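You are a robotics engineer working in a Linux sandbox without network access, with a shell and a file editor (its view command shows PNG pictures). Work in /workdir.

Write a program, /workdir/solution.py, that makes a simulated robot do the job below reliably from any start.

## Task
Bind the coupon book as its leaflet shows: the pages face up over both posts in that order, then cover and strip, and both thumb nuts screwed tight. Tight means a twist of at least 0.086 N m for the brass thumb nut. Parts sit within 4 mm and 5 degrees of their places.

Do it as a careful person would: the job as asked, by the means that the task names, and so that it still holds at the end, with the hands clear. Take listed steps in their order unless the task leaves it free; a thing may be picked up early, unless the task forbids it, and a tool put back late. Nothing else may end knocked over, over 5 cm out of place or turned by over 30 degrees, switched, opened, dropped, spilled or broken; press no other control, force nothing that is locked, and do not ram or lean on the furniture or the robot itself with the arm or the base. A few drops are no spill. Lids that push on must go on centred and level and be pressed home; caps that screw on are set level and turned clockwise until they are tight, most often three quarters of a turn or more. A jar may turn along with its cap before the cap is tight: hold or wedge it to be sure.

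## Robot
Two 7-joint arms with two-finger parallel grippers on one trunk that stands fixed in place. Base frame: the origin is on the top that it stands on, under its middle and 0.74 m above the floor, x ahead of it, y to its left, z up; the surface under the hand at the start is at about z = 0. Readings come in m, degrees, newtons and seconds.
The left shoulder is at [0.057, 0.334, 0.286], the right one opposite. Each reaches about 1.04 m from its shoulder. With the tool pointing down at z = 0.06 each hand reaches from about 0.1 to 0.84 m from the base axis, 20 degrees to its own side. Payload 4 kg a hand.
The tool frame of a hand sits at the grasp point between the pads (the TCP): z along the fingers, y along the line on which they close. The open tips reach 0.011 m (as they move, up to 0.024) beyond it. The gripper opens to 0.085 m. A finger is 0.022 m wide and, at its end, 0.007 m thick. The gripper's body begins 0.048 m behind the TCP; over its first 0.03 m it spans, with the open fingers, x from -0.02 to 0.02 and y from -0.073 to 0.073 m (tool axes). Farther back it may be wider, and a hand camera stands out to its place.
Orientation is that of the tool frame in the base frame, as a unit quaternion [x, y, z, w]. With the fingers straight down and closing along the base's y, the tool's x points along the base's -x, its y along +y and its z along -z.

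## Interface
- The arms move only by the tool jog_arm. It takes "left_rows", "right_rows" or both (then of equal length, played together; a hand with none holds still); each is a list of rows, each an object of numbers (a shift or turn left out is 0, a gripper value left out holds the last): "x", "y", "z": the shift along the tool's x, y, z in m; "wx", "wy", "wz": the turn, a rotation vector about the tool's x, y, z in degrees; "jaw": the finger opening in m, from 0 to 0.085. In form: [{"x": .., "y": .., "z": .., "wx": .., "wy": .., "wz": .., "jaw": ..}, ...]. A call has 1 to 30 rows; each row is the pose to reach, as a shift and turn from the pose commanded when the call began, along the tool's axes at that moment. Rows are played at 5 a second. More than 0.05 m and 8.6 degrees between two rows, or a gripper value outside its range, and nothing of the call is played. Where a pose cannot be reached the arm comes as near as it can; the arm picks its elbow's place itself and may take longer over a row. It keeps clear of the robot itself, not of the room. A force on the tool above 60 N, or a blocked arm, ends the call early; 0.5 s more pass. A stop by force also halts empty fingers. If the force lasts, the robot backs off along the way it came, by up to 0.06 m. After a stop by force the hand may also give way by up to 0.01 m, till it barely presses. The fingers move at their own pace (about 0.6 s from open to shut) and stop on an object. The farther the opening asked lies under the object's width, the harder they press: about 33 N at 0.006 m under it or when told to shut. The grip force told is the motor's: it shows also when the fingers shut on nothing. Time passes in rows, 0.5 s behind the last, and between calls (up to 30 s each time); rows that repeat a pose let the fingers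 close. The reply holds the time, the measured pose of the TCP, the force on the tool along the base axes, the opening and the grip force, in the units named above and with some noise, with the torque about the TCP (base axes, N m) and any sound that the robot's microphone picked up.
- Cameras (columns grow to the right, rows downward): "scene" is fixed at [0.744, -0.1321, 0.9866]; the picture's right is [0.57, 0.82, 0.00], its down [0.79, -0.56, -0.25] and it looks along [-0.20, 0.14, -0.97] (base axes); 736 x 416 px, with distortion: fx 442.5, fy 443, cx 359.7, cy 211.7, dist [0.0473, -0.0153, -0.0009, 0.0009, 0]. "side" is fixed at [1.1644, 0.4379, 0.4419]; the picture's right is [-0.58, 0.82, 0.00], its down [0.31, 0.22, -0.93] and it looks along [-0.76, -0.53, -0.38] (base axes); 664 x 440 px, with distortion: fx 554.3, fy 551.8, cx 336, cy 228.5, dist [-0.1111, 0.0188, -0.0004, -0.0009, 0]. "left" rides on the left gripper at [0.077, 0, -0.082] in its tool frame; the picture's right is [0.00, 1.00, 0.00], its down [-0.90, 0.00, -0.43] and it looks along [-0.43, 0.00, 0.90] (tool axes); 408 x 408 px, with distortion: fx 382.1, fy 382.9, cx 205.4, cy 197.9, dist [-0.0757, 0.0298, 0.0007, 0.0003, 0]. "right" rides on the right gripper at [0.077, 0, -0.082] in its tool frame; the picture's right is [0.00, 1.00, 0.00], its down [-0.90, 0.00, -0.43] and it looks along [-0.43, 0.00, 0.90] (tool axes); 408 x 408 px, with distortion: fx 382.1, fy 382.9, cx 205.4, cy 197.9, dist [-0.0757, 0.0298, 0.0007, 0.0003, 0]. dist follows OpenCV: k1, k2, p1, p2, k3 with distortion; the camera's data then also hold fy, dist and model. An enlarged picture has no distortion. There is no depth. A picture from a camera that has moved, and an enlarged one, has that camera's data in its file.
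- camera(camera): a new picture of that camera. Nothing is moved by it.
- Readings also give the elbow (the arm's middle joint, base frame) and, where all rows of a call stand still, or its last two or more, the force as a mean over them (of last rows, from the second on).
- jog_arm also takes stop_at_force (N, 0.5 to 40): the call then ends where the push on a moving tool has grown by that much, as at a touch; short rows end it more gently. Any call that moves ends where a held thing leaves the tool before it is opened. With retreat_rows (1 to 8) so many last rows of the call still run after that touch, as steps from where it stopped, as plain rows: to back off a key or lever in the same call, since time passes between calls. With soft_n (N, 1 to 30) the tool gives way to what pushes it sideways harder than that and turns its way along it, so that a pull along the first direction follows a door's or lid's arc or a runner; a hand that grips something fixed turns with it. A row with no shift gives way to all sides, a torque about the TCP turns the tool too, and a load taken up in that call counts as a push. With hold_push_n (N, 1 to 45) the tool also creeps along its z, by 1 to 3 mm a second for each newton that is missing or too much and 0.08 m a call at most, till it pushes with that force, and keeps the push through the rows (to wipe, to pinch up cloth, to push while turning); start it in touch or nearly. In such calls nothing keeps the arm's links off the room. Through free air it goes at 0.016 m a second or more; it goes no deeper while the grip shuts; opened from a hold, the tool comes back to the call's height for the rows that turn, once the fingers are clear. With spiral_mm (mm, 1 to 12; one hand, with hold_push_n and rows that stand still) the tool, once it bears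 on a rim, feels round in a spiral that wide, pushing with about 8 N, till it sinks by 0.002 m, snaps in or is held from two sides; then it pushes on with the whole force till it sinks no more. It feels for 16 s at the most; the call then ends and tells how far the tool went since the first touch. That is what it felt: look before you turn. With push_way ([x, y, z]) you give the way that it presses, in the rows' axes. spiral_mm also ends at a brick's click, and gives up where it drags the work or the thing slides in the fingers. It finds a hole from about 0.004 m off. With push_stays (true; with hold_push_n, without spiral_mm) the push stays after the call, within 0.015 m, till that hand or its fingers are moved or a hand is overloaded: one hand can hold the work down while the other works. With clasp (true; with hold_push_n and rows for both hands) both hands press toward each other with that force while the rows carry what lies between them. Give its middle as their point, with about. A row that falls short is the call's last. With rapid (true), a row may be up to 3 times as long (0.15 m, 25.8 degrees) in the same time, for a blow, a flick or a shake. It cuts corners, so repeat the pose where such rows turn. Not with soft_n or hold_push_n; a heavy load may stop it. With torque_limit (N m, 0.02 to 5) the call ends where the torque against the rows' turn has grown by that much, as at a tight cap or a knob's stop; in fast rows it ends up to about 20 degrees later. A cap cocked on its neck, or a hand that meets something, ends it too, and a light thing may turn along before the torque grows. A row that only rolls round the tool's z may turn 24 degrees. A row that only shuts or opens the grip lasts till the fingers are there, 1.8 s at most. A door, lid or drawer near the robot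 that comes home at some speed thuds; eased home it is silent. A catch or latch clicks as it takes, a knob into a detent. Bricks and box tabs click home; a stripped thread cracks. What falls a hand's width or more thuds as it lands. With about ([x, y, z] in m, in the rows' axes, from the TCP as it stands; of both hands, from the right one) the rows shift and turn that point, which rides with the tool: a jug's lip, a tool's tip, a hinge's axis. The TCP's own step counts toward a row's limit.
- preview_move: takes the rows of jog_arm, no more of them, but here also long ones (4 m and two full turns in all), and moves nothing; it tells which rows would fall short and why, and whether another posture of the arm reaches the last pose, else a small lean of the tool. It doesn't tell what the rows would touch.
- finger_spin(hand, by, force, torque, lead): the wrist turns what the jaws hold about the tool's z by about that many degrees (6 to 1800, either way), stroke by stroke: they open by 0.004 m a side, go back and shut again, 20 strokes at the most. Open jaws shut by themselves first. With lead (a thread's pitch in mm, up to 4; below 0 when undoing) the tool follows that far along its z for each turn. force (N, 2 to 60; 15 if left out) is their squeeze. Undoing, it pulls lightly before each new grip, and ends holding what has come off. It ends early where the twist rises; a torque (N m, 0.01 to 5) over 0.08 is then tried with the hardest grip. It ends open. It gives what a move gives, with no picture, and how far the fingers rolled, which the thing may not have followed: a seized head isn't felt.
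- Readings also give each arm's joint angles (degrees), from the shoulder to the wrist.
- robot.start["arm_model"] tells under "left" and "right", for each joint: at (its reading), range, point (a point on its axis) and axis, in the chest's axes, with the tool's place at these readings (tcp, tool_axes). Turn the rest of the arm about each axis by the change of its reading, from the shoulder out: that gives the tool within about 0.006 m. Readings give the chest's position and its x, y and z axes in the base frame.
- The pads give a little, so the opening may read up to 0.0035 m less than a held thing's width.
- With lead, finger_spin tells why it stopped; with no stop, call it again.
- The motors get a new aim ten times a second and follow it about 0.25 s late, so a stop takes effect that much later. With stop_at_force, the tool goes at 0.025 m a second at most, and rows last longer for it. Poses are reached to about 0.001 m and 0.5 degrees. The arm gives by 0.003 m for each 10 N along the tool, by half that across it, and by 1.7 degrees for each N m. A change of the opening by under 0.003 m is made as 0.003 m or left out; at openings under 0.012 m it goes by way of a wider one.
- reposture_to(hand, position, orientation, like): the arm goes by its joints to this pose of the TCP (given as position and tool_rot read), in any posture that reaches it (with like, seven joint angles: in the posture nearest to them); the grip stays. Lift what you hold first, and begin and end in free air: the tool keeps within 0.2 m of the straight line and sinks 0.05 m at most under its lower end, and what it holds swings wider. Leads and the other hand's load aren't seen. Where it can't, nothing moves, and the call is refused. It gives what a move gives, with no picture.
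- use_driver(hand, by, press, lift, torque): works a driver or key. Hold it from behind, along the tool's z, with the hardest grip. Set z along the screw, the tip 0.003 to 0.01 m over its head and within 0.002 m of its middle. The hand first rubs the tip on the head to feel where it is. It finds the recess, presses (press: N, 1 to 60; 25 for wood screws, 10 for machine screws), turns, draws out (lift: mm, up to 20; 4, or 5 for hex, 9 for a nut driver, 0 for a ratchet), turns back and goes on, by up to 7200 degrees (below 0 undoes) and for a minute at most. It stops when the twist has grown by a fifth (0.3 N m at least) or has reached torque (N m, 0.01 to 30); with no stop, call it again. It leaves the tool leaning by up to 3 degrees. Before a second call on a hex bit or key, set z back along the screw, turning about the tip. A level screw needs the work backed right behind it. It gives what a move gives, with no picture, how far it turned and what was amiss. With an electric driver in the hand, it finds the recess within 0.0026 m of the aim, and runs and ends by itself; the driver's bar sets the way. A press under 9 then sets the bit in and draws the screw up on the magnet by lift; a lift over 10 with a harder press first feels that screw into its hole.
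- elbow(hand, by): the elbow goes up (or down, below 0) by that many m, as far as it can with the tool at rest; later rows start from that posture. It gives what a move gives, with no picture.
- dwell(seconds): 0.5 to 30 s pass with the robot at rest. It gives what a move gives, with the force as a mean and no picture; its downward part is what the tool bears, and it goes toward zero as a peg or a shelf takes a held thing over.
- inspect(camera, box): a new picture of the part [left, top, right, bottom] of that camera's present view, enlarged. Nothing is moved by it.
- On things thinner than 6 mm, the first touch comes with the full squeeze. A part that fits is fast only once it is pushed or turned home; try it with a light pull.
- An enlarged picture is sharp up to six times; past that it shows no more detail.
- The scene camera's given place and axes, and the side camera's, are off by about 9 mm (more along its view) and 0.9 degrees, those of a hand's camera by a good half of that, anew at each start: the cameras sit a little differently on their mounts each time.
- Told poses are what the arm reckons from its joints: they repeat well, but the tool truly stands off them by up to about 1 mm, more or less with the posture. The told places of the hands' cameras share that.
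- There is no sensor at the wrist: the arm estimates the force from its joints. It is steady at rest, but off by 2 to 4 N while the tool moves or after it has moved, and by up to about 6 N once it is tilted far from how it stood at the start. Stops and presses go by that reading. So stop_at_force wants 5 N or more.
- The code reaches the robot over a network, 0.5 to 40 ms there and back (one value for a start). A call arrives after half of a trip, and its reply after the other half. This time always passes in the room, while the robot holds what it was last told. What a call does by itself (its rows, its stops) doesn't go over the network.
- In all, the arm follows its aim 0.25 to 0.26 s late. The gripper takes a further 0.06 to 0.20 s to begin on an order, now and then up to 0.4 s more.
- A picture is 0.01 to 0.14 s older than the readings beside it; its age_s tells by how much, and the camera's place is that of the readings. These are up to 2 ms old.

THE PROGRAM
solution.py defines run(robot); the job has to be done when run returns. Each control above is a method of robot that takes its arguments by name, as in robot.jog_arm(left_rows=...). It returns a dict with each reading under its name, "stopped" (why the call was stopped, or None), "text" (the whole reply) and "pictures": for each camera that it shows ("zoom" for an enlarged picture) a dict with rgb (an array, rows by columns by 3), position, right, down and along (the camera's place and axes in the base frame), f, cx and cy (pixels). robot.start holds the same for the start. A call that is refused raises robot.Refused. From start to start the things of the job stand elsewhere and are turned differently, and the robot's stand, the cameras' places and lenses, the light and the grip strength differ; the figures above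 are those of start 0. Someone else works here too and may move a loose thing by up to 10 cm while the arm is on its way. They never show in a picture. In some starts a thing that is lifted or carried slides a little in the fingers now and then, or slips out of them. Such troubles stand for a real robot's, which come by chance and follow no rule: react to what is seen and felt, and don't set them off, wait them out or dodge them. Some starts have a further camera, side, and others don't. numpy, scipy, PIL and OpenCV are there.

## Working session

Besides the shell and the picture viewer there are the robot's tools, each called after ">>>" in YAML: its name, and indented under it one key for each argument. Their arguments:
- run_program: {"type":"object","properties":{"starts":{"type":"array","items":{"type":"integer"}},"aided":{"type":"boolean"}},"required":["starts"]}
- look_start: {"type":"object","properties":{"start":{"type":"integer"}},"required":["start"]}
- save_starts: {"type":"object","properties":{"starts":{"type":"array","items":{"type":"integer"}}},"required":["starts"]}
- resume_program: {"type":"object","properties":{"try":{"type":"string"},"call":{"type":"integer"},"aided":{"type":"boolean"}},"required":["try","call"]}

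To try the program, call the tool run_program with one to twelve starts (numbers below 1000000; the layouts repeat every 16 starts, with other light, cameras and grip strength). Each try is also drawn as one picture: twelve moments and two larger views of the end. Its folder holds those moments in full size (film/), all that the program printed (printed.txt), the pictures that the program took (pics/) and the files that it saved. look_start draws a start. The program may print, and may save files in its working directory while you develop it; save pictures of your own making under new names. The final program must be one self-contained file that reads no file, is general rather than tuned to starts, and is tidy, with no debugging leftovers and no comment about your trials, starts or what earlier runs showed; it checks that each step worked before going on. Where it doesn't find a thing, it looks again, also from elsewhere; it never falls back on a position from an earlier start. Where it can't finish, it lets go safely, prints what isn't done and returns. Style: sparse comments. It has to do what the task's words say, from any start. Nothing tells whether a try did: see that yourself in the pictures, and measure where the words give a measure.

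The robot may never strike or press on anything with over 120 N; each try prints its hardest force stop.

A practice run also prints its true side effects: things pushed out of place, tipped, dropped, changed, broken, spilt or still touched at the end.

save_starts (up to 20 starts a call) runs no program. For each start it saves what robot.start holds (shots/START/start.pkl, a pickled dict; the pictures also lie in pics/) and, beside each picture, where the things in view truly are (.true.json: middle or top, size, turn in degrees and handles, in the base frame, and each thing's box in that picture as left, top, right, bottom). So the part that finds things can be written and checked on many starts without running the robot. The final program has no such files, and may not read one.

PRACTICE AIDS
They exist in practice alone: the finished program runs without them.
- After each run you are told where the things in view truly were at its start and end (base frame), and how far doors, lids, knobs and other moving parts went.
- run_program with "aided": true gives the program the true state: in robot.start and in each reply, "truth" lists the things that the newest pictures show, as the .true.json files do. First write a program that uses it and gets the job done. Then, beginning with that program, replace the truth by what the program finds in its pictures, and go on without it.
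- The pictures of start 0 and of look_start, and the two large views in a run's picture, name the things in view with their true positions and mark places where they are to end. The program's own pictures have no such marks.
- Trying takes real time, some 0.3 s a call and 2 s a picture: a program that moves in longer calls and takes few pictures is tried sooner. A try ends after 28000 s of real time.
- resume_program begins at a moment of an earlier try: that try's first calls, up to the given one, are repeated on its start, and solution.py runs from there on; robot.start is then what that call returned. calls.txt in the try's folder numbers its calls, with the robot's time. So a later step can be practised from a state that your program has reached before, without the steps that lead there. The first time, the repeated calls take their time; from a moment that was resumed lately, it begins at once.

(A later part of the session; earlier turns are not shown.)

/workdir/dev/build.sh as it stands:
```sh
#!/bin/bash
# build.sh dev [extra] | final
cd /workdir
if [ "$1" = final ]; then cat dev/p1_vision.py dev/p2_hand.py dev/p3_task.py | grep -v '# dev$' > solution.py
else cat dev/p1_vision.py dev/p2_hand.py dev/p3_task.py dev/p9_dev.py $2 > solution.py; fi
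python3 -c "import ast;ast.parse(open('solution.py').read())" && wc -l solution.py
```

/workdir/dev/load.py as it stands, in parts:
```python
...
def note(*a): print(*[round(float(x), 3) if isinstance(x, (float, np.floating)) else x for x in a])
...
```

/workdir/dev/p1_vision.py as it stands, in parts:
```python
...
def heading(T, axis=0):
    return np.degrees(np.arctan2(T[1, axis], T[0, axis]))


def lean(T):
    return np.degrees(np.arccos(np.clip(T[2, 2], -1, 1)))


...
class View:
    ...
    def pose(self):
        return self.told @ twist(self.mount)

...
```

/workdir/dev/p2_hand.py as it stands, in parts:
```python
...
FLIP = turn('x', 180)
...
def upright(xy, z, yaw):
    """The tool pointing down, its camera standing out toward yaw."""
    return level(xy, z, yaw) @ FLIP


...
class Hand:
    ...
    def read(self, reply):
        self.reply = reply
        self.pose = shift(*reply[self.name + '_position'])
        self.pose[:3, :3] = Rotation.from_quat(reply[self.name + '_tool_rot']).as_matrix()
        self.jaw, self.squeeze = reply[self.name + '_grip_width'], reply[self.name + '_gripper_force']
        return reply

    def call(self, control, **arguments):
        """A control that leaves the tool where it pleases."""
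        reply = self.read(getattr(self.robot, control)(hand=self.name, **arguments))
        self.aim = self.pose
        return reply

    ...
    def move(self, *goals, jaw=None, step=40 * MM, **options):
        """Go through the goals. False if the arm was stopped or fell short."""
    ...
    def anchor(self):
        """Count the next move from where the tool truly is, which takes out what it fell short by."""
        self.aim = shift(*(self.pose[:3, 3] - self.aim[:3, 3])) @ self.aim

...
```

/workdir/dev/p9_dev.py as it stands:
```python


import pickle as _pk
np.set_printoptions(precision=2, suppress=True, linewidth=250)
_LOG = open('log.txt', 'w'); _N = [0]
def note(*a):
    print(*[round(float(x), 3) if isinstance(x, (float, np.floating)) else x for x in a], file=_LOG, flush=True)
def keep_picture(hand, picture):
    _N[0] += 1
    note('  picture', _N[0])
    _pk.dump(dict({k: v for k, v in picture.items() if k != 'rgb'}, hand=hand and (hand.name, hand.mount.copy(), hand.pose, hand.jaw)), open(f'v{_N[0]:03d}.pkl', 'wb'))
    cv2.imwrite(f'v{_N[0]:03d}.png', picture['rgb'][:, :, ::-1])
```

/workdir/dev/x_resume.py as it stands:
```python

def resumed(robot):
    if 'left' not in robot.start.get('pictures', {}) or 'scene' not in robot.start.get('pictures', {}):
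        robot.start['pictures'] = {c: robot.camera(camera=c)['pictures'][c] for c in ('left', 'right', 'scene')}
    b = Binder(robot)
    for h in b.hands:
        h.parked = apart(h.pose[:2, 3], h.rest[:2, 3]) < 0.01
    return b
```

```bash
cd /workdir; grep -v "^  move\|picture\|  grip\|back view" runs/010_start9/log.txt | cut -c1-420 | sed 's/array//g' | head -120
```

```text
mount right [-0.19 -0.22 -0.68] [-0.45  0.37 -0.45] [440.19 100.16  10.5 ] -179.834 0.819
mount left [ 2.48 -4.08  4.71] [-0.28 -0.5   0.07] [439.81 100.18  10.5 ] 179.859 0.816
candidate purple page 0.88 [383.81 224.08  16.  ] 180.0
candidate purple page 0.5 [451.81 224.08  16.  ] 0.0
sheet purple page 0.84 [384.84 225.03  19.08] 177.807 0.336 0.9
grasp purple page [344.8  226.52  32.33] 177.807 0.336 room -0.018 roll -18.285
held purple page (([-39.81,   0.3 ,  12.77]), ([ 0.54,  0.08, -0.38])) 0.84 (0, 0, 0) was [-39.92   0.    12.9 ]
posts [-0.02  0.07  0.07  0.12  0.07  0.11] 0.556 (0, -1.5)
held purple page (([-39.57,   0.75,  12.33]), ([ 0.95,  0.03, -0.42])) 0.827 (0, 0, 0) was [-39.81   0.3   12.77]
sunk 23.839 drop 24.491 holes [0.11 0.57 0.06 0.57]
seated purple page [ 0.05 -0.42 -0.46  0.25 -0.42 -0.65] -0.307 0.467 [0.84 0.84 0.64]
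candidate blue page 0.84 [ 551.81 -119.92   16.  ] -174.0
candidate blue page 0.56 [ 619.81 -119.92   16.  ] 0.0
sheet blue page 0.86 [ 551.97 -120.1    19.31] -176.823 0.374 0.868
grasp blue page [ 506.08 -122.73   32.91] -176.823 0.374 room -0.04 roll -22.019
held blue page (([-46.47,   0.32,  13.91]), ([-0.5 ,  0.02,  0.04])) 0.846 (0, 0, 0) was [-46.39   0.    13.4 ]
posts [-0.45 -0.31  0.18 -0.24 -0.31  0.1 ] 0.545 (0, -1.5)
held blue page (([-46.28,   0.2 ,  13.61]), ([-0.87,  0.39,  0.11])) 0.856 (0, 0, 0) was [-46.47   0.32  13.91]
sunk 7.342 drop 26.265 holes [ 0.11 -0.1   0.17 -0.1 ]
seated blue page [-0.22 -0.84 -0.38 -0.18 -0.84 -0.43] -0.058 0.08 [0.84 0.84 0.84]
candidate teal page 0.74 [551.81 320.08  16.  ] 180.0
candidate teal page 0.52 [623.81 316.08  16.  ] -6.0
sheet teal page 0.82 [551.95 320.05  19.2 ] -178.206 0.212 0.883
grasp teal page [505.92 318.62  32.51] -178.206 0.212 room -0.007 roll -3.755
held teal page (([-45.26,   0.52,  13.52]), ([-0.06, -0.16, -0.04])) 0.863 (0, 0, 0) was [-46.08   0.    13.99]
posts [-0.45 -0.7   0.37 -0.16 -0.7   0.34] 0.626 (0, -1.5)
held teal page (([-45.57,   0.78,  13.84]), ([ 0.55,  0.52, -0.1 ])) 0.814 (0, 0, 0) was [-45.26   0.52  13.52]
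sunk 7.127 drop 26.468 holes [ 0.43 -0.25  0.66 -0.26]
seated teal page [-0.46 -0.14 -1.01 -0.02 -0.15 -1.31] -0.655 0.494 [0.86 0.86 0.86]
candidate green page 0.77 [387.81 -23.92  16.  ] 180.0
candidate green page 0.5 [455.81 -27.92  16.  ] 0.0
sheet green page 0.83 [384.92 -24.89  19.21] 176.823 0.312 0.895
grasp green page [338.95 -22.28  32.52] 176.823 0.312 room -0.101 roll -48.465
held green page (([-45.08,   0.02,  13.58]), ([-1.32, -0.28,  0.42])) 0.836 (0, 0, 0) was [-45.94   0.    14.01]
posts [-0.3  -0.42  0.45 -0.1  -0.42  0.42] 0.598 (0, -1.5)
held green page (([-45.02,   0.41,  13.44]), ([-1.41, -0.31,  0.29])) 0.839 (0, 0, 0) was [-45.08   0.02  13.58]
sunk 22.868 drop 25.737 holes [-0.02 -0.84 -0.29 -0.84]
seated green page [ 0.23  0.32 -1.26  0.12  0.32 -1.28] 0.166 0.185 [0.83 0.83 0.83]
candidate yellow page 0.85 [551.81 224.08  16.  ] 180.0
candidate yellow page 0.53 [623.81 224.08  16.  ] 0.0
sheet yellow page 0.85 [551.97 224.96  18.75] 176.762 0.441 0.917
grasp yellow page [505.94 227.59  31.87] 176.762 0.441 room -0.011 roll -10.095
held yellow page (([-46.35,   0.43,  12.86]), ([-0.36,  0.12,  0.09])) 0.856 (0, 0, 0) was [-46.55   0.    13.33]
posts [-0.36 -0.18  0.54 -0.23 -0.18  0.54] 0.647 (0, -1.5)
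held yellow page (([-46.26,   0.43,  13.06]), ([-0.68,  0.06,  0.08])) 0.825 (0, 0, 0) was [-46.35   0.43  12.86]
sunk 21.291 drop 23.443 holes [-0.24 -0.39 -0.41 -0.39]
seated yellow page [ 0.17  0.45 -2.    0.07  0.45 -2.04] 0.144 0.287 [0.9 0.9 0.9]
candidate orange page 0.72 [ 383.81 -119.92   16.  ] -174.0
sheet orange page 0.83 [ 384.95 -119.76   19.  ] -177.823 0.345 0.905
grasp orange page [ 339.04 -121.57   32.65] -177.823 0.345 room -0.03 roll -34.811
held orange page (([-46.42,   0.66,  13.5 ]), ([-0.33, -0.2 , -0.16])) 0.873 (0, 0, 0) was [-46.22   0.    13.32]
posts [-0.5  -0.34  0.31 -0.24 -0.34  0.32] 0.579 (0, -1.5)
held orange page (([-46.64,   0.69,  12.97]), ([ 0.08, -0.02, -0.16])) 0.855 (0, 0, 0) was [-46.42   0.66  13.5 ]
sunk 18.546 drop 20.815 holes [0.27 0.27 0.54 0.27]
seated orange page [-1.02 -0.39 -2.97 -0.64 -0.39 -3.12] -0.577 0.29 [0.85 0.84 0.84]
candidate red page 0.81 [383.81 320.08  16.  ] -174.0
sheet red page 0.83 [384.88 319.93  18.62] -177.245 0.358 0.84
grasp red page [344.85 318.04  31.86] -177.245 0.358 room -0.018 roll -5.927
held red page (([-39.82,   0.2 ,  11.86]), ([-0.7 ,  0.03,  0.55])) 0.871 (0, 0, 0) was [-39.87   0.    12.66]
posts [-0.43 -0.34  0.28 -0.29 -0.34  0.24] 0.626 (0, -1.5)
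held red page (([-40.13,   0.1 ,  12.5 ]), ([-0.71,  0.35,  0.57])) 0.82 (0, 0, 0) was [-39.82   0.2   11.86]
sunk 15.141 drop 18.359 holes [ 0.7  -0.85  0.77 -0.86]
seated red page [-0.61 -0.16 -3.46 -0.18 -0.17 -3.31] -0.649 0.442 [0.82 0.82 0.48]
candidate cover 0.96 [551.81 -27.92  16.  ] -174.0
candidate cover 0.59 [331.81 336.08  16.  ] -90.0
candidate cover 0.56 [451.81 316.08  16.  ] -114.0
sheet cover 1.04 [551.8  -25.1   19.57] -178.222 0.298 0.934
grasp cover [505.75 -26.52  32.5 ] -178.222 0.298 room -0.006 roll -40.556
held cover (([-45.53,   0.45,  11.92]), ([-0.92,  0.05,  0.18])) 0.906 (0, 0, 0) was [-45.94   0.    12.8 ]
posts [-0.32  0.14  0.5  -0.27  0.14  0.49] 0.622 (0, -1.5)
held cover (([-45.2 ,   0.13,  12.25]), ([-1.17, -0.15,  0.23])) 0.917 (0, 0, 0) was [-45.53   0.45  11.92]
sunk 14.4 drop 16.195 holes [-0.16 -0.02 -0.15 -0.02]
seated cover [ 0.14 -0.14 -3.63  0.29 -0.14 -3.49] -0.227 0.371 [0.93 0.93 0.42]
candidate strip 0.99 [562.31 157.58  16.  ] 60.0
candidate strip 0.46 [647.31  85.08  16.  ] 0.0
candidate strip 0.44 [385.55 505.08  16.  ] 90.0
candidate strip 0.43 [674.81 300.08  16.  ] 0.0
candidate strip 0.43 [349.3  505.08  16.  ] 90.0
candidate strip 0.42 [647.31  53.83  16.  ] 0.0
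candidate strip 0.4 [416.8  505.08  16.  ] 90.0
candidate strip 0.36 [647.83  17.58  16.  ] 0.0
candidate strip 0.34 [674.08 -59.92  16.  ] 0.0
candidate strip 0.31 [674.08 -28.67  16.  ] 0.0
candidate nut 0.8 [532.83  52.58  16.  ] 0.0
candidate nut 0.73 [573.56 106.33  16.  ] 0.0
candidate nut 0.36 [513.56  86.33  16.  ] 0.0
small strip [(np.float64(0.93), ([559.81, 158.83])), (np.float64(0.36), ([588.56, 147.58])), (np.float64(0.33), ([532.31, 172.58]))]
fit strip [560.4  158.77  14.11] [560.   159.24  12.96] 154.475 179.252 [0.96 0.96 0.31 0.96 0.15 0.44 0.19 0.47 0.27 0.51 0.96 0.51]
grasp strip [559.79 159.14  30.62] 64.48 0.748 room 7.053 roll 96.348
held strip (([ 0.24,  0.78, 16.21]), ([   1.06,   -0.09, -179.87])) 0.897 (0, 0, 0) was [-0.05  0.   16.94]
posts [-0.18 -0.52  0.35 -0.17 -0.52  0.33] 0.772 (0, 0)
held strip (([-0.1 ,  0.44, 15.97]), ([   1.4 ,    0.06, -179.98])) 0.815 (0, 0, 0) was [ 0.24  0.78 16.21]
sunk 7.16 drop 13.038 holes [ 0.62 -0.94  0.73 -0.94]
seated strip [-0.63  0.63 -2.52 -0.97  0.63 -2.78] 0.51 1.29 [0.93 0.39 0.38]
candidate nut 0.8 [532.83  52.58  16.  ] 0.0
candidate nut 0.73 [573.56 106.33  16.  ] 0.0
candidate nut 0.36 [513.56  86.33  16.  ] 0.0
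small nut [(np.float64(0.86), ([532.83,  53.83])), (np.float64(0.42), ([572.83, 102.58])), (np.float64(0.2), ([517.83,  90.08]))]
fit nut [532.23  53.89  13.92] [531.69  54.44  15.59] 90.471 0.769 [0.86 0.4  0.56 0.37 0.28 0.39 0.58]
shade top [1.0391534566879272, 1.0034582614898682]
grasp nut [531.69  54.44  37.44] 134.859 0.0 room 6.032 roll 14.646
held nut (([-0.83,  0.5 , 22.38]), ([  0.45,  -0.67, 134.35])) 0.966 (0, 0, 0) was [ 0.09  0.   21.42]
posts [-0.29  0.14  0.34 -0.37  0.14  0.34] 0.811 (0, 0)
nut bottom [380.78 119.78  41.12] time_s: 489.7
left_position: [0.38, 0.1191, 0.0695]
left_tool_rot: [0.002, 1.0, 0.004, -0.001]
left_force: [0.7, 0.9, 1.7]
left_moment: [-0.29, -0.01, 0.0]
left_grip_width: 0.0148
left_gripper_force: 20.0
left_joint angles: [2.9, 40.3, -44.7, 115.6, -137.2, -42.3, -74.4]
left_elbow: [0.3281, 0.3229, 0.61]
right_position: [0.3568, -0.4697, 0.3797]
right_tool_rot: [0.176, 0.984, -0.001, 0.0]
right_force: [-1.8, -0.5, 0.7]
right_moment: [0.13, -0.15, 0.03]
right_grip_width: 0.0852
right_gripper_force: 0.1
right_joint angles: [-82.2, 6.8, -63.5, 89.8, -173.9, -87.1, -1.6]
right_elbow: [0.057, -0.3751, 0.7041]
```

View /workdir/runs/010_start9/film.png

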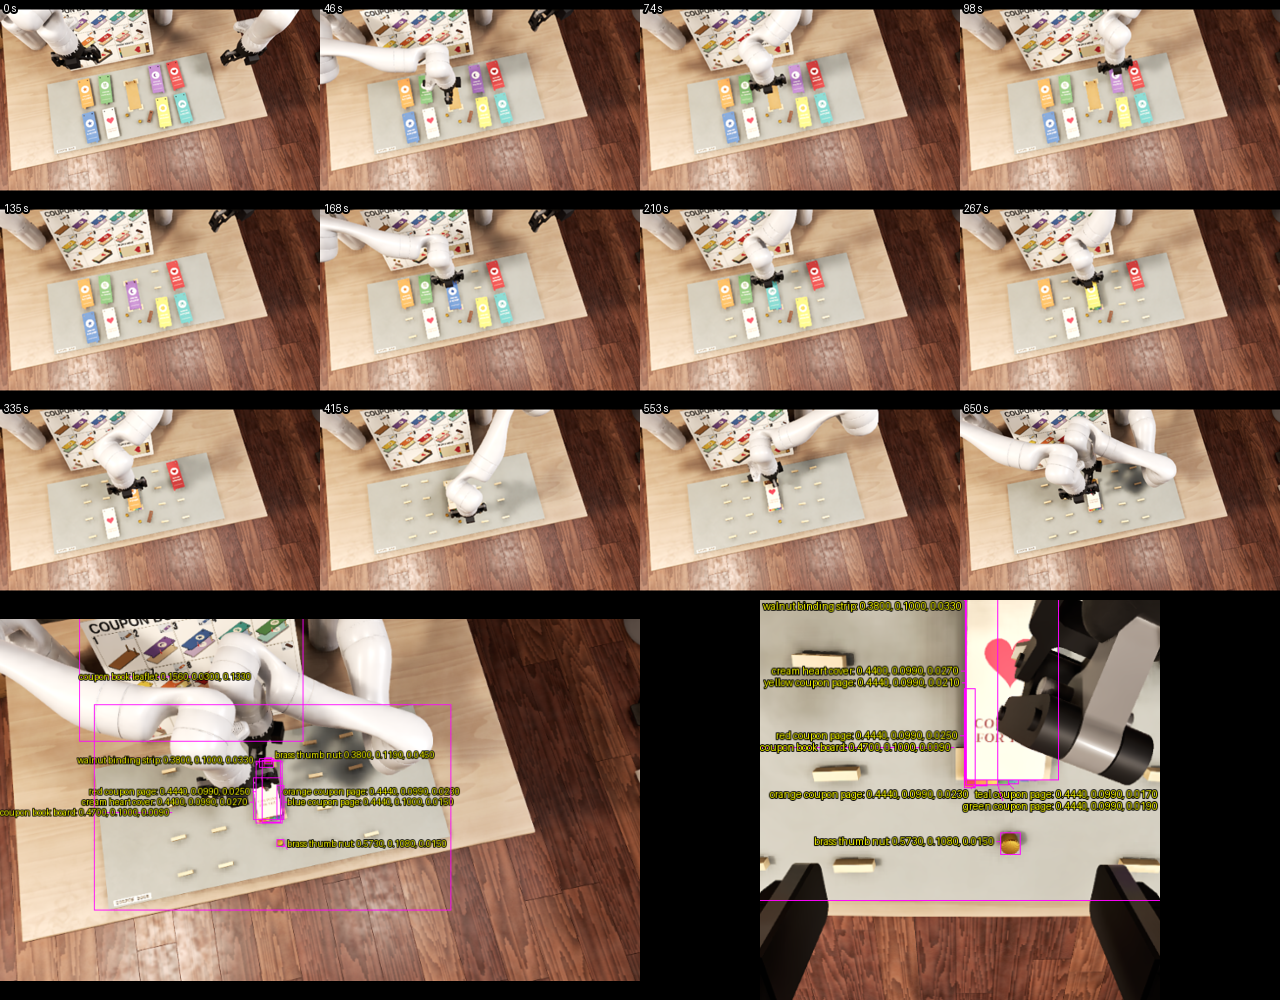

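```bash
cd /workdir; n=$(grep -n "^nut bottom" runs/010_start9/log.txt | cut -d: -f1); sed -n "$((n-6)),$((n-1))p;$((n+18)),$((n+75))p" runs/010_start9/log.txt | cut -c1-400; grep -n "stopped" runs/010_start9/log.txt | cut -c1-190 | head; grep -B6 -A3 finger_spin runs/010_start9/calls.txt
```

```text
held nut (array([-0.83,  0.5 , 22.38]), array([  0.45,  -0.67, 134.35])) 0.966 (0, 0, 0) was [ 0.09  0.   21.42]
posts [-0.29  0.14  0.34 -0.37  0.14  0.34] 0.811 (0, 0)
  move left [379.28 118.44  81.72] miss [ 0.42 -0.27  0.28] [-0.16 -0.24 -0.09] F [2.0, 1.4, 0.0] jaw 0.015 20.5 q [   2.   39.  -46.  115. -139.  -44.  -73.] 484.5 
  move left [379.28 118.44  78.72] miss [-0.08 -0.06 -0.32] [-0.16 -0.24 -0.09] F [0.4, 0.0, -0.5] jaw 0.015 20.5 q [   2.   39.  -46.  115. -138.  -44.  -74.] 485.2 
  move left [379.28 118.44  76.22] miss [-0.27  0.94  0.19] [-0.16 -0.24 -0.09] F [0.7, 0.8, -0.4] jaw 0.015 20.0 q [   3.   40.  -46.  115. -138.  -43.  -74.] 485.9 
  move left [379.28 118.44  66.72] miss [ 0.72 -0.69  2.78] [-0.16 -0.24 -0.09] F [0.7, 0.9, 1.7] jaw 0.015 20.0 q [   3.   40.  -45.  116. -137.  -42.  -74.] 489.7 stopped in row 16 (left hand): the force on the tool changed by as much as was asked; the commanded pose now lies on the row's line, as far along as the tool got
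chest position: [-0.0002, -0.0, 0.2859]
chest axes: [[1.0, 0.0, 0.0], [0.0, 1.0, 0.0], [0.0, 0.0, 1.0]]
stopped in row 16 (left hand): the force on the tool changed by as much as was asked; the commanded pose now lies on the row's line, as far along as the tool got
  picture 57
time_s: 553.4
left_position: [0.3801, 0.1181, 0.0684]
left_tool_rot: [0.763, -0.646, 0.0, -0.01]
left_force: [0.6, 1.0, 0.6]
left_mean force: [0.51, 0.87, 0.54]
left_moment: [-0.24, -0.03, -0.05]
left_grip_width: 0.0228
left_gripper_force: 0.0
left_joint angles: [-8.9, 57.8, -73.0, 115.7, -114.1, -63.9, 164.4]
left_elbow: [0.4071, 0.3938, 0.5151]
right_position: [0.3568, -0.4697, 0.3797]
right_tool_rot: [0.176, 0.984, -0.001, 0.0]
right_force: [-1.8, -0.6, 0.7]
right_mean force: [-1.76, -0.53, 0.73]
right_moment: [0.15, -0.15, 0.03]
right_grip_width: 0.0852
right_gripper_force: 0.0
right_joint angles: [-82.2, 6.7, -63.3, 89.8, -173.9, -87.1, -1.6]
right_elbow: [0.057, -0.3751, 0.7041]
chest position: [-0.0002, -0.0, 0.2859]
chest axes: [[1.0, 0.0, 0.0], [0.0, 1.0, 0.0], [0.0, 0.0, 1.0]]
fingers rolled: 980.0
strokes: 6
  picture 58
  grip 0.03 -> 0.03 0.1 [0.5, 1.1, 0.6] 
  move left [379.78 117.72  93.39] miss [0.38 0.09 0.3 ] [ 0. -0.  0.] F [0.3, 1.7, -0.6] jaw 0.03 0.1 q [ -10.   55.  -76.  114. -118.  -66.  167.] 557.1 
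candidate nut 0.8 [532.83  52.58  16.  ] 0.0
candidate nut 0.73 [573.56 106.33  16.  ] 0.0
candidate nut 0.36 [513.56  86.33  16.  ] 0.0
  move left [532.83  52.58 120.  ] miss [  29.16 -131.11  -20.69] [-0.12  0.37 79.91] F [0.3, 1.5, 0.8] jaw 0.085 0.1 q [  -4.   94. -117.  108.  -94. -117.  176.] 559.5 
  picture 59
small nut [(np.float64(0.15), array([496.58,  66.33]))]
  move left [504.22  59.88  85.  ] miss [  25.38 -102.86   15.39] [ -0.27   1.28 119.43] F [0.8, 0.4, 0.7] jaw 0.085 0.1 q [  -4.   94. -117.  109.  -94. -117.  175.] 561.5 
  picture 60
  move left [504.25  72.74  85.  ] miss [  11.79 -101.6    15.45] [-0.87  0.68 38.94] F [1.7, 1.7, 0.2] jaw 0.085 0.1 q [  -4.   94. -117.  109.  -94. -117.  176.] 563.3 
  picture 61
  move left [369.48 438.08 375.69] miss [-323.29   96.36 -275.91] [-0.75  0.85 60.54] F [1.0, 2.2, -0.8] jaw 0.085 0.1 q [  -3.   94. -117.  109.  -94. -117.  176.] 565.0 
  picture 62
  picture 63
  picture 64
candidate nut 0.74 [573.56 106.33  16.  ] 0.0
candidate nut 0.36 [513.56  86.33  16.  ] 0.0
candidate nut 0.23 [349.3  216.33  16.  ] 0.0
candidate nut 0.2 [347.83 -27.42  16.  ] 0.0
candidate nut 0.19 [433.05 312.58  16.  ] 0.0
candidate nut 0.19 [431.8  330.08  16.  ] 0.0
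candidate nut 0.17 [364.3  140.08  16.  ] 0.0
  move left [469.81 100.1  200.  ] miss [-11.46 -65.38 -97.95] [-0.25  1.37 78.44] F [0.7, 1.5, -0.3] jaw 0.085 0.0 q [  -3.   94. -117.  109.  -95. -117.  176.] 566.5 
  move left [573.56 106.33 120.  ] miss [ -37.44 -165.59  -14.52] [-0.62  1.74 78.44] F [1.6, 1.1, -0.5] jaw 0.085 0.0 q [  -3.   94. -117.  110.  -94. -117.  175.] 567.3 
  picture 65
small nut []
  move left [513.56  86.33 120.  ] miss [  -6.64 -110.86  -16.39] [-0.62  1.74 77.96] F [1.8, 0.8, -0.3] jaw 0.085 0.1 q [  -3.   94. -116.  110.  -94. -117.  176.] 569.0 
  picture 66
small nut [(np.float64(0.16), array([497.31,  66.33]))]
89:  move right [394.07 100.05  33.97] miss [ 0.63 -0.67 18.63] [-0.07 -0.02 -0.01] F [-1.1, 0.0, 1.1] jaw 0.056 20.3 q [  28.   58.  -47.   82. -135.  -61.  -85.] 164.3 stopped in row 10 (r
118:  move left [394.9  100.39  33.73] miss [ 0.18  0.46 18.37] [-0.17  0.04 -0.41] F [1.6, -0.1, -0.2] jaw 0.056 20.2 q [   6.   44.  -43.  112. -136.  -42.  -75.] 206.5 stopped in row 9 (l
228:  move left [400.35 100.1   39.95] miss [0.44 0.84 3.34] [ 0.01 -0.14 -0.08] F [0.8, 1.0, 2.3] jaw 0.056 19.7 q [   6.   45.  -41.  112. -135.  -40.  -75.] 360.9 stopped in row 12 (left 
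304:  move left [380.42 100.08  52.51] miss [0.23 0.49 5.39] [-0.06  0.22  0.38] F [0.2, 0.6, 0.9] jaw 0.056 17.6 q [   6.   42.  -44.  114. -136.  -42.  -77.] 450.1 stopped in row 9 (left h
338:  move left [379.28 118.44  66.72] miss [ 0.72 -0.69  2.78] [-0.16 -0.24 -0.09] F [0.7, 0.9, 1.7] jaw 0.015 20.0 q [   3.   40.  -45.  116. -137.  -42.  -74.] 489.7 stopped in row 16 (le
359:stopped in row 16 (left hand): the force on the tool changed by as much as was asked; the commanded pose now lies on the row's line, as far along as the tool got
286 484.5 s jog_arm
287 485.2 s jog_arm
288 485.9 s jog_arm
289 489.7 s jog_arm
290 490.7 s dwell
291 490.7 s inspect
292 553.4 s finger_spin
293 554.5 s dwell
294 554.5 s inspect
295 555.4 s jog_arm
```

```bash
cd /workdir; cat > dev/x1.py <<'E'

def run(robot):
    b = resumed(robot); h = b.hands[0]
    def rep(tag, r):
        lines = [l for l in r['text'].split('\n') if not l.startswith(('left_', 'right_', 'chest', 'truth'))]
        note(tag, [l[:300] for l in lines], h.pose[:3, 3] * 1000, round(heading(h.pose)), round(lean(h.pose @ FLIP), 2), r['left_joint angles'], r['left_force'], r['left_moment'], h.jaw, [k for k in r if not k.startswith(('left', 'right', 'chest'))])
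        r = robot.camera(camera='left')
        note('     ', [t for t in r.get('truth', []) if 'nut' in t['name'] and t['centre'][2] > 0.03])
    q0 = h.reply['left_joint angles']
    for by in (150, 200, 360, 360, 720, 720, 360):
        r = h.call('finger_spin', by=by, force=15, torque=0.12, lead=0.8); rep(f'spin {by}', r)
        back = q0[6] - r['left_joint angles'][6]
        n = int(abs(back) // 20) + 1
        for part in (0.5, 0.5):
            r = h.read(robot.jog_arm(left_rows=[{'wz': back * part * (i + 1) / n} for i in range(n)]))
        rep('   back', r)
E
dev/build.sh dev "dev/x_resume.py dev/x1.py"
```

```text
1234 solution.py
```

>>> resume_program:
  try: "010_start9"
  call: 291
  aided: true

```text
start 9: the program ran to its end; ended at 673 s after 38 calls; force stops 0; side effects: none; picture: runs/011_start9/film.png
truly, at the start (base frame, m): purple coupon page middle [0.389, 0.225, 0.019], turned 88.0 degrees; blue coupon page middle [0.555, -0.12, 0.019], turned 93.0 degrees; teal coupon page middle [0.556, 0.32, 0.019], turned 92.0 degrees; green coupon page middle [0.388, -0.025, 0.019], turned 87.0 degrees; yellow coupon page middle [0.556, 0.225, 0.019], turned 87.0 degrees; orange coupon page middle [0.388, -0.12, 0.019], turned 92.0 degrees; red coupon page middle [0.389, 0.32, 0.019], turned 93.0 degrees; cream heart cover middle [0.552, -0.025, 0.02], turned 92.0 degrees; walnut binding strip middle [0.56, 0.159, 0.013], turned -25.0 degrees; brass thumb nut middle [0.573, 0.108, 0.015], turned 1.0 degrees; brass thumb nut middle [0.532, 0.054, 0.015], turned -99.0 degrees; coupon book leaflet middle [0.156, 0.03, 0.133], turned 90.0 degrees; coupon book back middle [0.44, 0.1, 0.027], turned 90.0 degrees; coupon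 book board middle [0.47, 0.1, 0.009], turned 90.0 degrees
truly, at the end (base frame, m): purple coupon page middle [0.444, 0.1, 0.013], turned 89.0 degrees; blue coupon page middle [0.444, 0.101, 0.015], turned 90.0 degrees; teal coupon page middle [0.444, 0.1, 0.017], turned 89.0 degrees; green coupon page middle [0.444, 0.1, 0.019], turned 90.0 degrees; yellow coupon page middle [0.444, 0.1, 0.021], turned 90.0 degrees; orange coupon page middle [0.444, 0.1, 0.023], turned 90.0 degrees; red coupon page middle [0.444, 0.1, 0.025], turned 90.0 degrees; cream heart cover middle [0.44, 0.1, 0.027], turned 90.0 degrees; walnut binding strip middle [0.381, 0.1, 0.033], turned 90.0 degrees; brass thumb nut middle [0.573, 0.108, 0.015], turned 1.0 degrees; brass thumb nut middle [0.381, 0.119, 0.043], turned -64.0 degrees; coupon book back middle [0.441, 0.1, 0.027], turned 90.0 degrees; coupon book board middle [0.47, 0.1, 0.009], turned 90.0 degrees; coupon book leaflet middle [0.156, 0.03, 0.133], turned 90.0 degrees
```

```bash
cd /workdir; cut -c1-700 runs/011_start9/log.txt
```

```text
spin 150 ['time_s: 499.1', 'fingers rolled: 150.0', 'strokes: 2'] [379.9 119.3  69. ] 30 0.72 [-7.5, 52.8, -66.7, 115.3, -119.3, -57.8, 59.2] [0.4, 1.0, 0.3] [-0.14, -0.03, -0.14] 0.023 ['stopped', 'text', 'time_s', 'fingers rolled', 'strokes', 'truth', 'pictures']
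      [{'name': 'walnut binding strip', 'centre': [0.38, 0.1, 0.033], 'size': [0.056, 0.016, 0.008], 'yaw': 90.0, 'tilt': 0, 'foot_top_z': [0.029, 0.037]}, {'name': 'brass thumb nut', 'centre': [0.379, 0.119, 0.047], 'size': [0.015, 0.015, 0.012], 'yaw': 155.0, 'tilt': 0, 'foot_top_z': [0.041, 0.053]}]
   back ['time_s: 502.9', "left joints allow a turn about the tool's z of: [260.0, -150.0]"] [379.1 118.7  69. ] 163 0.58 [9.3, 36.7, -34.8, 115.9, -145.7, -38.2, -50.1] [0.3, 1.4, -0.5] [-0.21, -0.04, 0.02] 0.022 ['stopped', 'text', 'time_s', 'truth', 'pictures']
      [{'name': 'walnut binding strip', 'centre': [0.38, 0.1, 0.033], 'size': [0.056, 0.016, 0.008], 'yaw': 90.0, 'tilt': 0, 'foot_top_z': [0.029, 0.037]}, {'name': 'brass thumb nut', 'centre': [0.379, 0.119, 0.047], 'size': [0.015, 0.015, 0.012], 'yaw': 155.0, 'tilt': 0, 'foot_top_z': [0.041, 0.053]}]
spin 200 ['time_s: 512.6', 'fingers rolled: 200.0', 'strokes: 2'] [379.7 119.4  68.4] -37 0.73 [-9.0, 56.5, -71.4, 115.4, -115.9, -62.2, 122.5] [0.9, 1.1, 0.3] [-0.38, 0.2, -0.24] 0.022 ['stopped', 'text', 'time_s', 'fingers rolled', 'strokes', 'truth', 'pictures']
      [{'name': 'walnut binding strip', 'centre': [0.381, 0.1, 0.033], 'size': [0.056, 0.016, 0.008], 'yaw': 90.0, 'tilt': 0, 'foot_top_z': [0.029, 0.037]}, {'name': 'brass thumb nut', 'centre': [0.381, 0.119, 0.047], 'size': [0.015, 0.015, 0.012], 'yaw': -47.0, 'tilt': 0, 'foot_top_z': [0.041, 0.053]}]
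   back ['time_s: 517.7', "left joints allow a turn about the tool's z of: [260.0, -150.0]"] [379.8 119.1  68.9] 160 0.72 [15.0, 34.5, -26.2, 115.9, -153.9, -35.9, -39.0] [-0.8, 1.0, -0.7] [-0.15, -0.07, -0.06] 0.022 ['stopped', 'text', 'time_s', 'truth', 'pictures']
      [{'name': 'walnut binding strip', 'centre': [0.381, 0.1, 0.033], 'size': [0.056, 0.016, 0.008], 'yaw': 90.0, 'tilt': 0, 'foot_top_z': [0.029, 0.037]}, {'name': 'brass thumb nut', 'centre': [0.381, 0.119, 0.047], 'size': [0.015, 0.015, 0.012], 'yaw': -47.0, 'tilt': 0, 'foot_top_z': [0.041, 0.053]}]
spin 360 ['time_s: 539.6', 'fingers rolled: 360.0', 'strokes: 3'] [380.2 119.   68.3] -20 0.8 [-7.6, 53.4, -67.4, 115.3, -118.6, -58.5, 107.8] [0.9, 0.8, 0.4] [-0.21, 0.14, -0.12] 0.022 ['stopped', 'text', 'time_s', 'fingers rolled', 'strokes', 'truth', 'pictures']
      [{'name': 'walnut binding strip', 'centre': [0.38, 0.1, 0.033], 'size': [0.056, 0.016, 0.008], 'yaw': 90.0, 'tilt': 0, 'foot_top_z': [0.029, 0.037]}, {'name': 'brass thumb nut', 'centre': [0.38, 0.119, 0.046], 'size': [0.015, 0.015, 0.012], 'yaw': -44.0, 'tilt': 0, 'foot_top_z': [0.04, 0.052]}]
   back ['time_s: 544.8', "left joints allow a turn about the tool's z of: [260.0, -150.0]"] [380.1 119.7  68.4] 163 0.87 [16.9, 34.1, -23.3, 116.0, -156.4, -35.1, -38.9] [1.0, -0.3, 0.7] [-0.01, 0.19, -0.04] 0.022 ['stopped', 'text', 'time_s', 'truth', 'pictures']
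      [{'name': 'walnut binding strip', 'centre': [0.38, 0.1, 0.033], 'size': [0.056, 0.016, 0.008], 'yaw': 90.0, 'tilt': 0, 'foot_top_z': [0.029, 0.037]}, {'name': 'brass thumb nut', 'centre': [0.38, 0.119, 0.046], 'size': [0.015, 0.015, 0.012], 'yaw': -44.0, 'tilt': 0, 'foot_top_z': [0.04, 0.052]}]
spin 360 ['time_s: 567.1', 'fingers rolled: 360.0', 'strokes: 3'] [380.6 118.9  68. ] -18 1.17 [-7.0, 53.0, -66.4, 115.0, -119.4, -58.2, 106.8] [0.5, 1.0, -0.6] [-0.33, -0.05, -0.09] 0.022 ['stopped', 'text', 'time_s', 'fingers rolled', 'strokes', 'truth', 'pictures']
      [{'name': 'walnut binding strip', 'centre': [0.381, 0.1, 0.033], 'size': [0.056, 0.016, 0.008], 'yaw': 90.0, 'tilt': 0, 'foot_top_z': [0.029, 0.037]}, {'name': 'brass thumb nut', 'centre': [0.38, 0.119, 0.045], 'size': [0.015, 0.015, 0.012], 'yaw': -41.0, 'tilt': 0, 'foot_top_z': [0.039, 0.051]}]
   back ['time_s: 572.1', "left joints allow a turn about the tool's z of: [260.0, -150.0]"] [381.2 118.8  68.4] 164 1.26 [18.3, 34.0, -22.1, 115.7, -156.6, -35.3, -40.1] [0.7, 2.3, 1.1] [-0.38, 0.09, -0.12] 0.022 ['stopped', 'text', 'time_s', 'truth', 'pictures']
      [{'name': 'walnut binding strip', 'centre': [0.381, 0.1, 0.033], 'size': [0.056, 0.016, 0.008], 'yaw': 90.0, 'tilt': 0, 'foot_top_z': [0.029, 0.037]}, {'name': 'brass thumb nut', 'centre': [0.38, 0.119, 0.045], 'size': [0.015, 0.015, 0.012], 'yaw': -41.0, 'tilt': 0, 'foot_top_z': [0.039, 0.051]}]
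spin 720 ['time_s: 619.8', 'fingers rolled: 720.0', 'strokes: 5'] [379.9 118.1  67. ] -17 1.72 [-5.6, 51.9, -64.7, 115.1, -119.8, -57.2, 105.4] [0.5, 1.8, -0.5] [-0.32, 0.0, -0.11] 0.022 ['stopped', 'text', 'time_s', 'fingers rolled', 'strokes', 'truth', 'pictures']
      [{'name': 'walnut binding strip', 'centre': [0.38, 0.1, 0.033], 'size': [0.056, 0.016, 0.008], 'yaw': 90.0, 'tilt': 0, 'foot_top_z': [0.029, 0.037]}, {'name': 'brass thumb nut', 'centre': [0.38, 0.119, 0.044], 'size': [0.015, 0.015, 0.012], 'yaw': -37.0, 'tilt': 0, 'foot_top_z': [0.038, 0.05]}]
   back ['time_s: 624.4', "left joints allow a turn about the tool's z of: [260.0, -150.0]"] [380.  118.   66.9] 163 1.72 [18.7, 34.3, -22.3, 115.7, -155.8, -35.4, -40.9] [0.7, 1.1, 0.8] [-0.34, 0.14, -0.14] 0.022 ['stopped', 'text', 'time_s', 'truth', 'pictures']
      [{'name': 'walnut binding strip', 'centre': [0.38, 0.1, 0.033], 'size': [0.056, 0.016, 0.008], 'yaw': 90.0, 'tilt': 0, 'foot_top_z': [0.029, 0.037]}, {'name': 'brass thumb nut', 'centre': [0.38, 0.119, 0.044], 'size': [0.015, 0.015, 0.012], 'yaw': -37.0, 'tilt': 0, 'foot_top_z': [0.038, 0.05]}]
spin 720 ['time_s: 654.8', 'fingers rolled: 363.0', 'strokes: 4', 'stopped: the twist at the wrist rose to the torque asked for'] [380.1 118.7  65.9] 13 1.64 [-3.4, 48.1, -58.8, 115.3, -123.9, -52.2, 79.5] [0.0, 0.8, 1.1] [-0.19, -0.13, -0.13] 0.022 ['stopped', 'text', 'time_s', 'fingers rolled', 'strokes', 'truth', 'pictures']
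      [{'name': 'walnut binding strip', 'centre': [0.38, 0.1, 0.033], 'size': [0.056, 0.016, 0.008], 'yaw': 90.0, 'tilt': 0, 'foot_top_z': [0.029, 0.037]}, {'name': 'brass thumb nut', 'centre': [0.38, 0.119, 0.043], 'size': [0.015, 0.015, 0.012], 'yaw': -58.0, 'tilt': 0, 'foot_top_z': [0.037, 0.049]}]
   back ['time_s: 659.0', "left joints allow a turn about the tool's z of: [260.0, -150.0]"] [380.9 119.   66.4] 167 1.86 [20.4, 33.8, -19.8, 116.0, -157.5, -34.6, -43.1] [0.1, 0.5, -0.5] [-0.2, -0.09, -0.02] 0.022 ['stopped', 'text', 'time_s', 'truth', 'pictures']
      [{'name': 'walnut binding strip', 'centre': [0.38, 0.1, 0.033], 'size': [0.056, 0.016, 0.008], 'yaw': 90.0, 'tilt': 0, 'foot_top_z': [0.029, 0.037]}, {'name': 'brass thumb nut', 'centre': [0.38, 0.119, 0.043], 'size': [0.015, 0.015, 0.012], 'yaw': -58.0, 'tilt': 0, 'foot_top_z': [0.037, 0.049]}]
spin 360 ['time_s: 669.9', 'fingers rolled: 2.0', 'strokes: 2', 'stopped: the twist at the wrist rose to the torque asked for'] [380.6 118.5  66.8] 161 2.18 [19.6, 33.9, -21.5, 116.2, -155.0, -34.7, -40.0] [0.0, 0.7, 0.7] [-0.24, 0.06, -0.05] 0.023 ['stopped', 'text', 'time_s', 'fingers rolled', 'strokes', 'truth', 'pictures']
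      [{'name': 'walnut binding strip', 'centre': [0.381, 0.1, 0.033], 'size': [0.056, 0.016, 0.008], 'yaw': 90.0, 'tilt': 0, 'foot_top_z': [0.029, 0.037]}, {'name': 'brass thumb nut', 'centre': [0.381, 0.119, 0.043], 'size': [0.015, 0.015, 0.012], 'yaw': -64.0, 'tilt': 0, 'foot_top_z': [0.037, 0.049]}]
   back ['time_s: 673.2', "left joints allow a turn about the tool's z of: [290.0, -120.0]"] [380.1 119.4  67.1] -164 2.13 [21.9, 33.2, -18.1, 116.5, -158.3, -33.9, -71.2] [-0.1, 0.2, -0.8] [-0.3, -0.14, -0.04] 0.023 ['stopped', 'text', 'time_s', 'truth', 'pictures']
      [{'name': 'walnut binding strip', 'centre': [0.381, 0.1, 0.033], 'size': [0.056, 0.016, 0.008], 'yaw': 90.0, 'tilt': 0, 'foot_top_z': [0.029, 0.037]}, {'name': 'brass thumb nut', 'centre': [0.381, 0.119, 0.043], 'size': [0.015, 0.015, 0.012], 'yaw': -64.0, 'tilt': 0, 'foot_top_z': [0.037, 0.049]}]
```

```bash
cd /workdir; tail -12 runs/011_start9/calls.txt; cat > dev/x1.py <<'E'

def run(robot):
    b = resumed(robot); h = b.hands[0]
    G = upright((0.380, 0.119), 0.0665, 180)
    def rep(tag, r):
        lines = [l for l in r['text'].split('\n') if not l.startswith(('left_', 'right_', 'chest', 'truth'))]
        r = robot.camera(camera='left')
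        note(tag, [l[:300] for l in lines], [(t['yaw'], t['centre']) for t in r.get('truth', []) if 'thumb nut' in t['name'] and t['centre'][2] > 0.03])
    for by, tq in ((-60, None), (180, 0.03), (90, 0.06), (90, 0.086), (90, 0.12), (90, 0.12), (90, 0.15), (90, 0.2), (90, 0.25), (90, 0.3), (90, 0.4), (90, 0.6)):
        h.move(G); h.anchor(); h.move(G)
        r = h.call('finger_spin', by=by, force=15 if tq else 40, lead=0.8 * np.sign(by), **({'torque': tq} if tq else {'torque': 0.3})); rep(f'spin {by} {tq}', r)
E
dev/build.sh dev "dev/x_resume.py dev/x1.py"
```

```text
318 624.4 s jog_arm
319 624.4 s camera
320 654.8 s finger_spin
321 654.8 s camera
322 656.9 s jog_arm
323 659.0 s jog_arm
324 659.0 s camera
325 669.9 s finger_spin
326 669.9 s camera
327 671.6 s jog_arm
328 673.2 s jog_arm
329 673.2 s camera
1229 solution.py
```

>>> resume_program:
  try: "011_start9"
  call: 324
  aided: true

```text
start 9: the program ran to its end; ended at 812 s after 51 calls; force stops 0; side effects: none; picture: runs/012_start9/film.png
truly, at the start (base frame, m): purple coupon page middle [0.389, 0.225, 0.019], turned 88.0 degrees; blue coupon page middle [0.555, -0.12, 0.019], turned 93.0 degrees; teal coupon page middle [0.556, 0.32, 0.019], turned 92.0 degrees; green coupon page middle [0.388, -0.025, 0.019], turned 87.0 degrees; yellow coupon page middle [0.556, 0.225, 0.019], turned 87.0 degrees; orange coupon page middle [0.388, -0.12, 0.019], turned 92.0 degrees; red coupon page middle [0.389, 0.32, 0.019], turned 93.0 degrees; cream heart cover middle [0.552, -0.025, 0.02], turned 92.0 degrees; walnut binding strip middle [0.56, 0.159, 0.013], turned -25.0 degrees; brass thumb nut middle [0.573, 0.108, 0.015], turned 1.0 degrees; brass thumb nut middle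 [0.532, 0.054, 0.015], turned -99.0 degrees; coupon book leaflet middle [0.156, 0.03, 0.133], turned 90.0 degrees; coupon book back middle [0.44, 0.1, 0.027], turned 90.0 degrees; coupon book board middle [0.47, 0.1, 0.009], turned 90.0 degrees
truly, at the end (base frame, m): purple coupon page middle [0.443, 0.1, 0.013], turned 89.0 degrees; blue coupon page middle [0.443, 0.1, 0.015], turned 89.0 degrees; teal coupon page middle [0.443, 0.099, 0.017], turned 89.0 degrees; green coupon page middle [0.443, 0.099, 0.019], turned 89.0 degrees; yellow coupon page middle [0.443, 0.099, 0.021], turned 89.0 degrees; orange coupon page middle [0.443, 0.1, 0.023], turned 89.0 degrees; red coupon page middle [0.443, 0.099, 0.025], turned 89.0 degrees; cream heart cover middle [0.439, 0.099, 0.027], turned 89.0 degrees; walnut binding strip middle [0.38, 0.1, 0.033], turned 89.0 degrees; brass thumb nut middle [0.573, 0.108, 0.015], turned 1.0 degrees; brass thumb nut middle [0.38, 0.119, 0.043], turned -102.0 degrees; coupon book back middle [0.44, 0.1, 0.027], turned 90.0 degrees; coupon book board middle [0.47, 0.1, 0.009], turned 90.0 degrees; coupon book leaflet middle [0.156, 0.03, 0.133], turned 90.0 degrees
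```

```bash
cd /workdir; grep -v "^  move" runs/012_start9/log.txt | cut -c1-400
```

```text
spin -60 None ['time_s: 667.3', 'fingers rolled: -60.0', 'strokes: 1'] [(2.0, [0.38, 0.118, 0.043])]
spin 180 0.03 ['time_s: 682.8', 'fingers rolled: 13.0', 'strokes: 2', 'stopped: the twist at the wrist rose to the torque asked for'] [(-14.0, [0.38, 0.119, 0.043])]
spin 90 0.06 ['time_s: 697.3', 'fingers rolled: 18.0', 'strokes: 2', 'stopped: the twist at the wrist rose to the torque asked for'] [(-39.0, [0.38, 0.119, 0.043])]
spin 90 0.086 ['time_s: 710.5', 'fingers rolled: 2.0', 'strokes: 2', 'stopped: the twist at the wrist rose to the torque asked for'] [(-51.0, [0.38, 0.119, 0.043])]
spin 90 0.12 ['time_s: 723.7', 'fingers rolled: 2.0', 'strokes: 2', 'stopped: the twist at the wrist rose to the torque asked for'] [(-62.0, [0.381, 0.119, 0.043])]
spin 90 0.12 ['time_s: 736.8', 'fingers rolled: 2.0', 'strokes: 2', 'stopped: the twist at the wrist rose to the torque asked for'] [(-73.0, [0.381, 0.119, 0.043])]
spin 90 0.15 ['time_s: 749.4', 'fingers rolled: 2.0', 'strokes: 2', 'stopped: the twist at the wrist rose to the torque asked for'] [(-76.0, [0.381, 0.119, 0.043])]
spin 90 0.2 ['time_s: 762.3', 'fingers rolled: 2.0', 'strokes: 2', 'stopped: the twist at the wrist rose to the torque asked for'] [(-81.0, [0.38, 0.118, 0.043])]
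spin 90 0.25 ['time_s: 776.0', 'fingers rolled: 18.0', 'strokes: 2', 'stopped: the twist at the wrist rose to the torque asked for'] [(-89.0, [0.38, 0.119, 0.043])]
spin 90 0.3 ['time_s: 787.5', 'fingers rolled: 90.0', 'strokes: 2'] [(-94.0, [0.381, 0.119, 0.043])]
spin 90 0.4 ['time_s: 800.5', 'fingers rolled: 90.0', 'strokes: 2'] [(-101.0, [0.38, 0.119, 0.043])]
spin 90 0.6 ['time_s: 812.5', 'fingers rolled: 90.0', 'strokes: 2'] [(-102.0, [0.38, 0.119, 0.043])]
```

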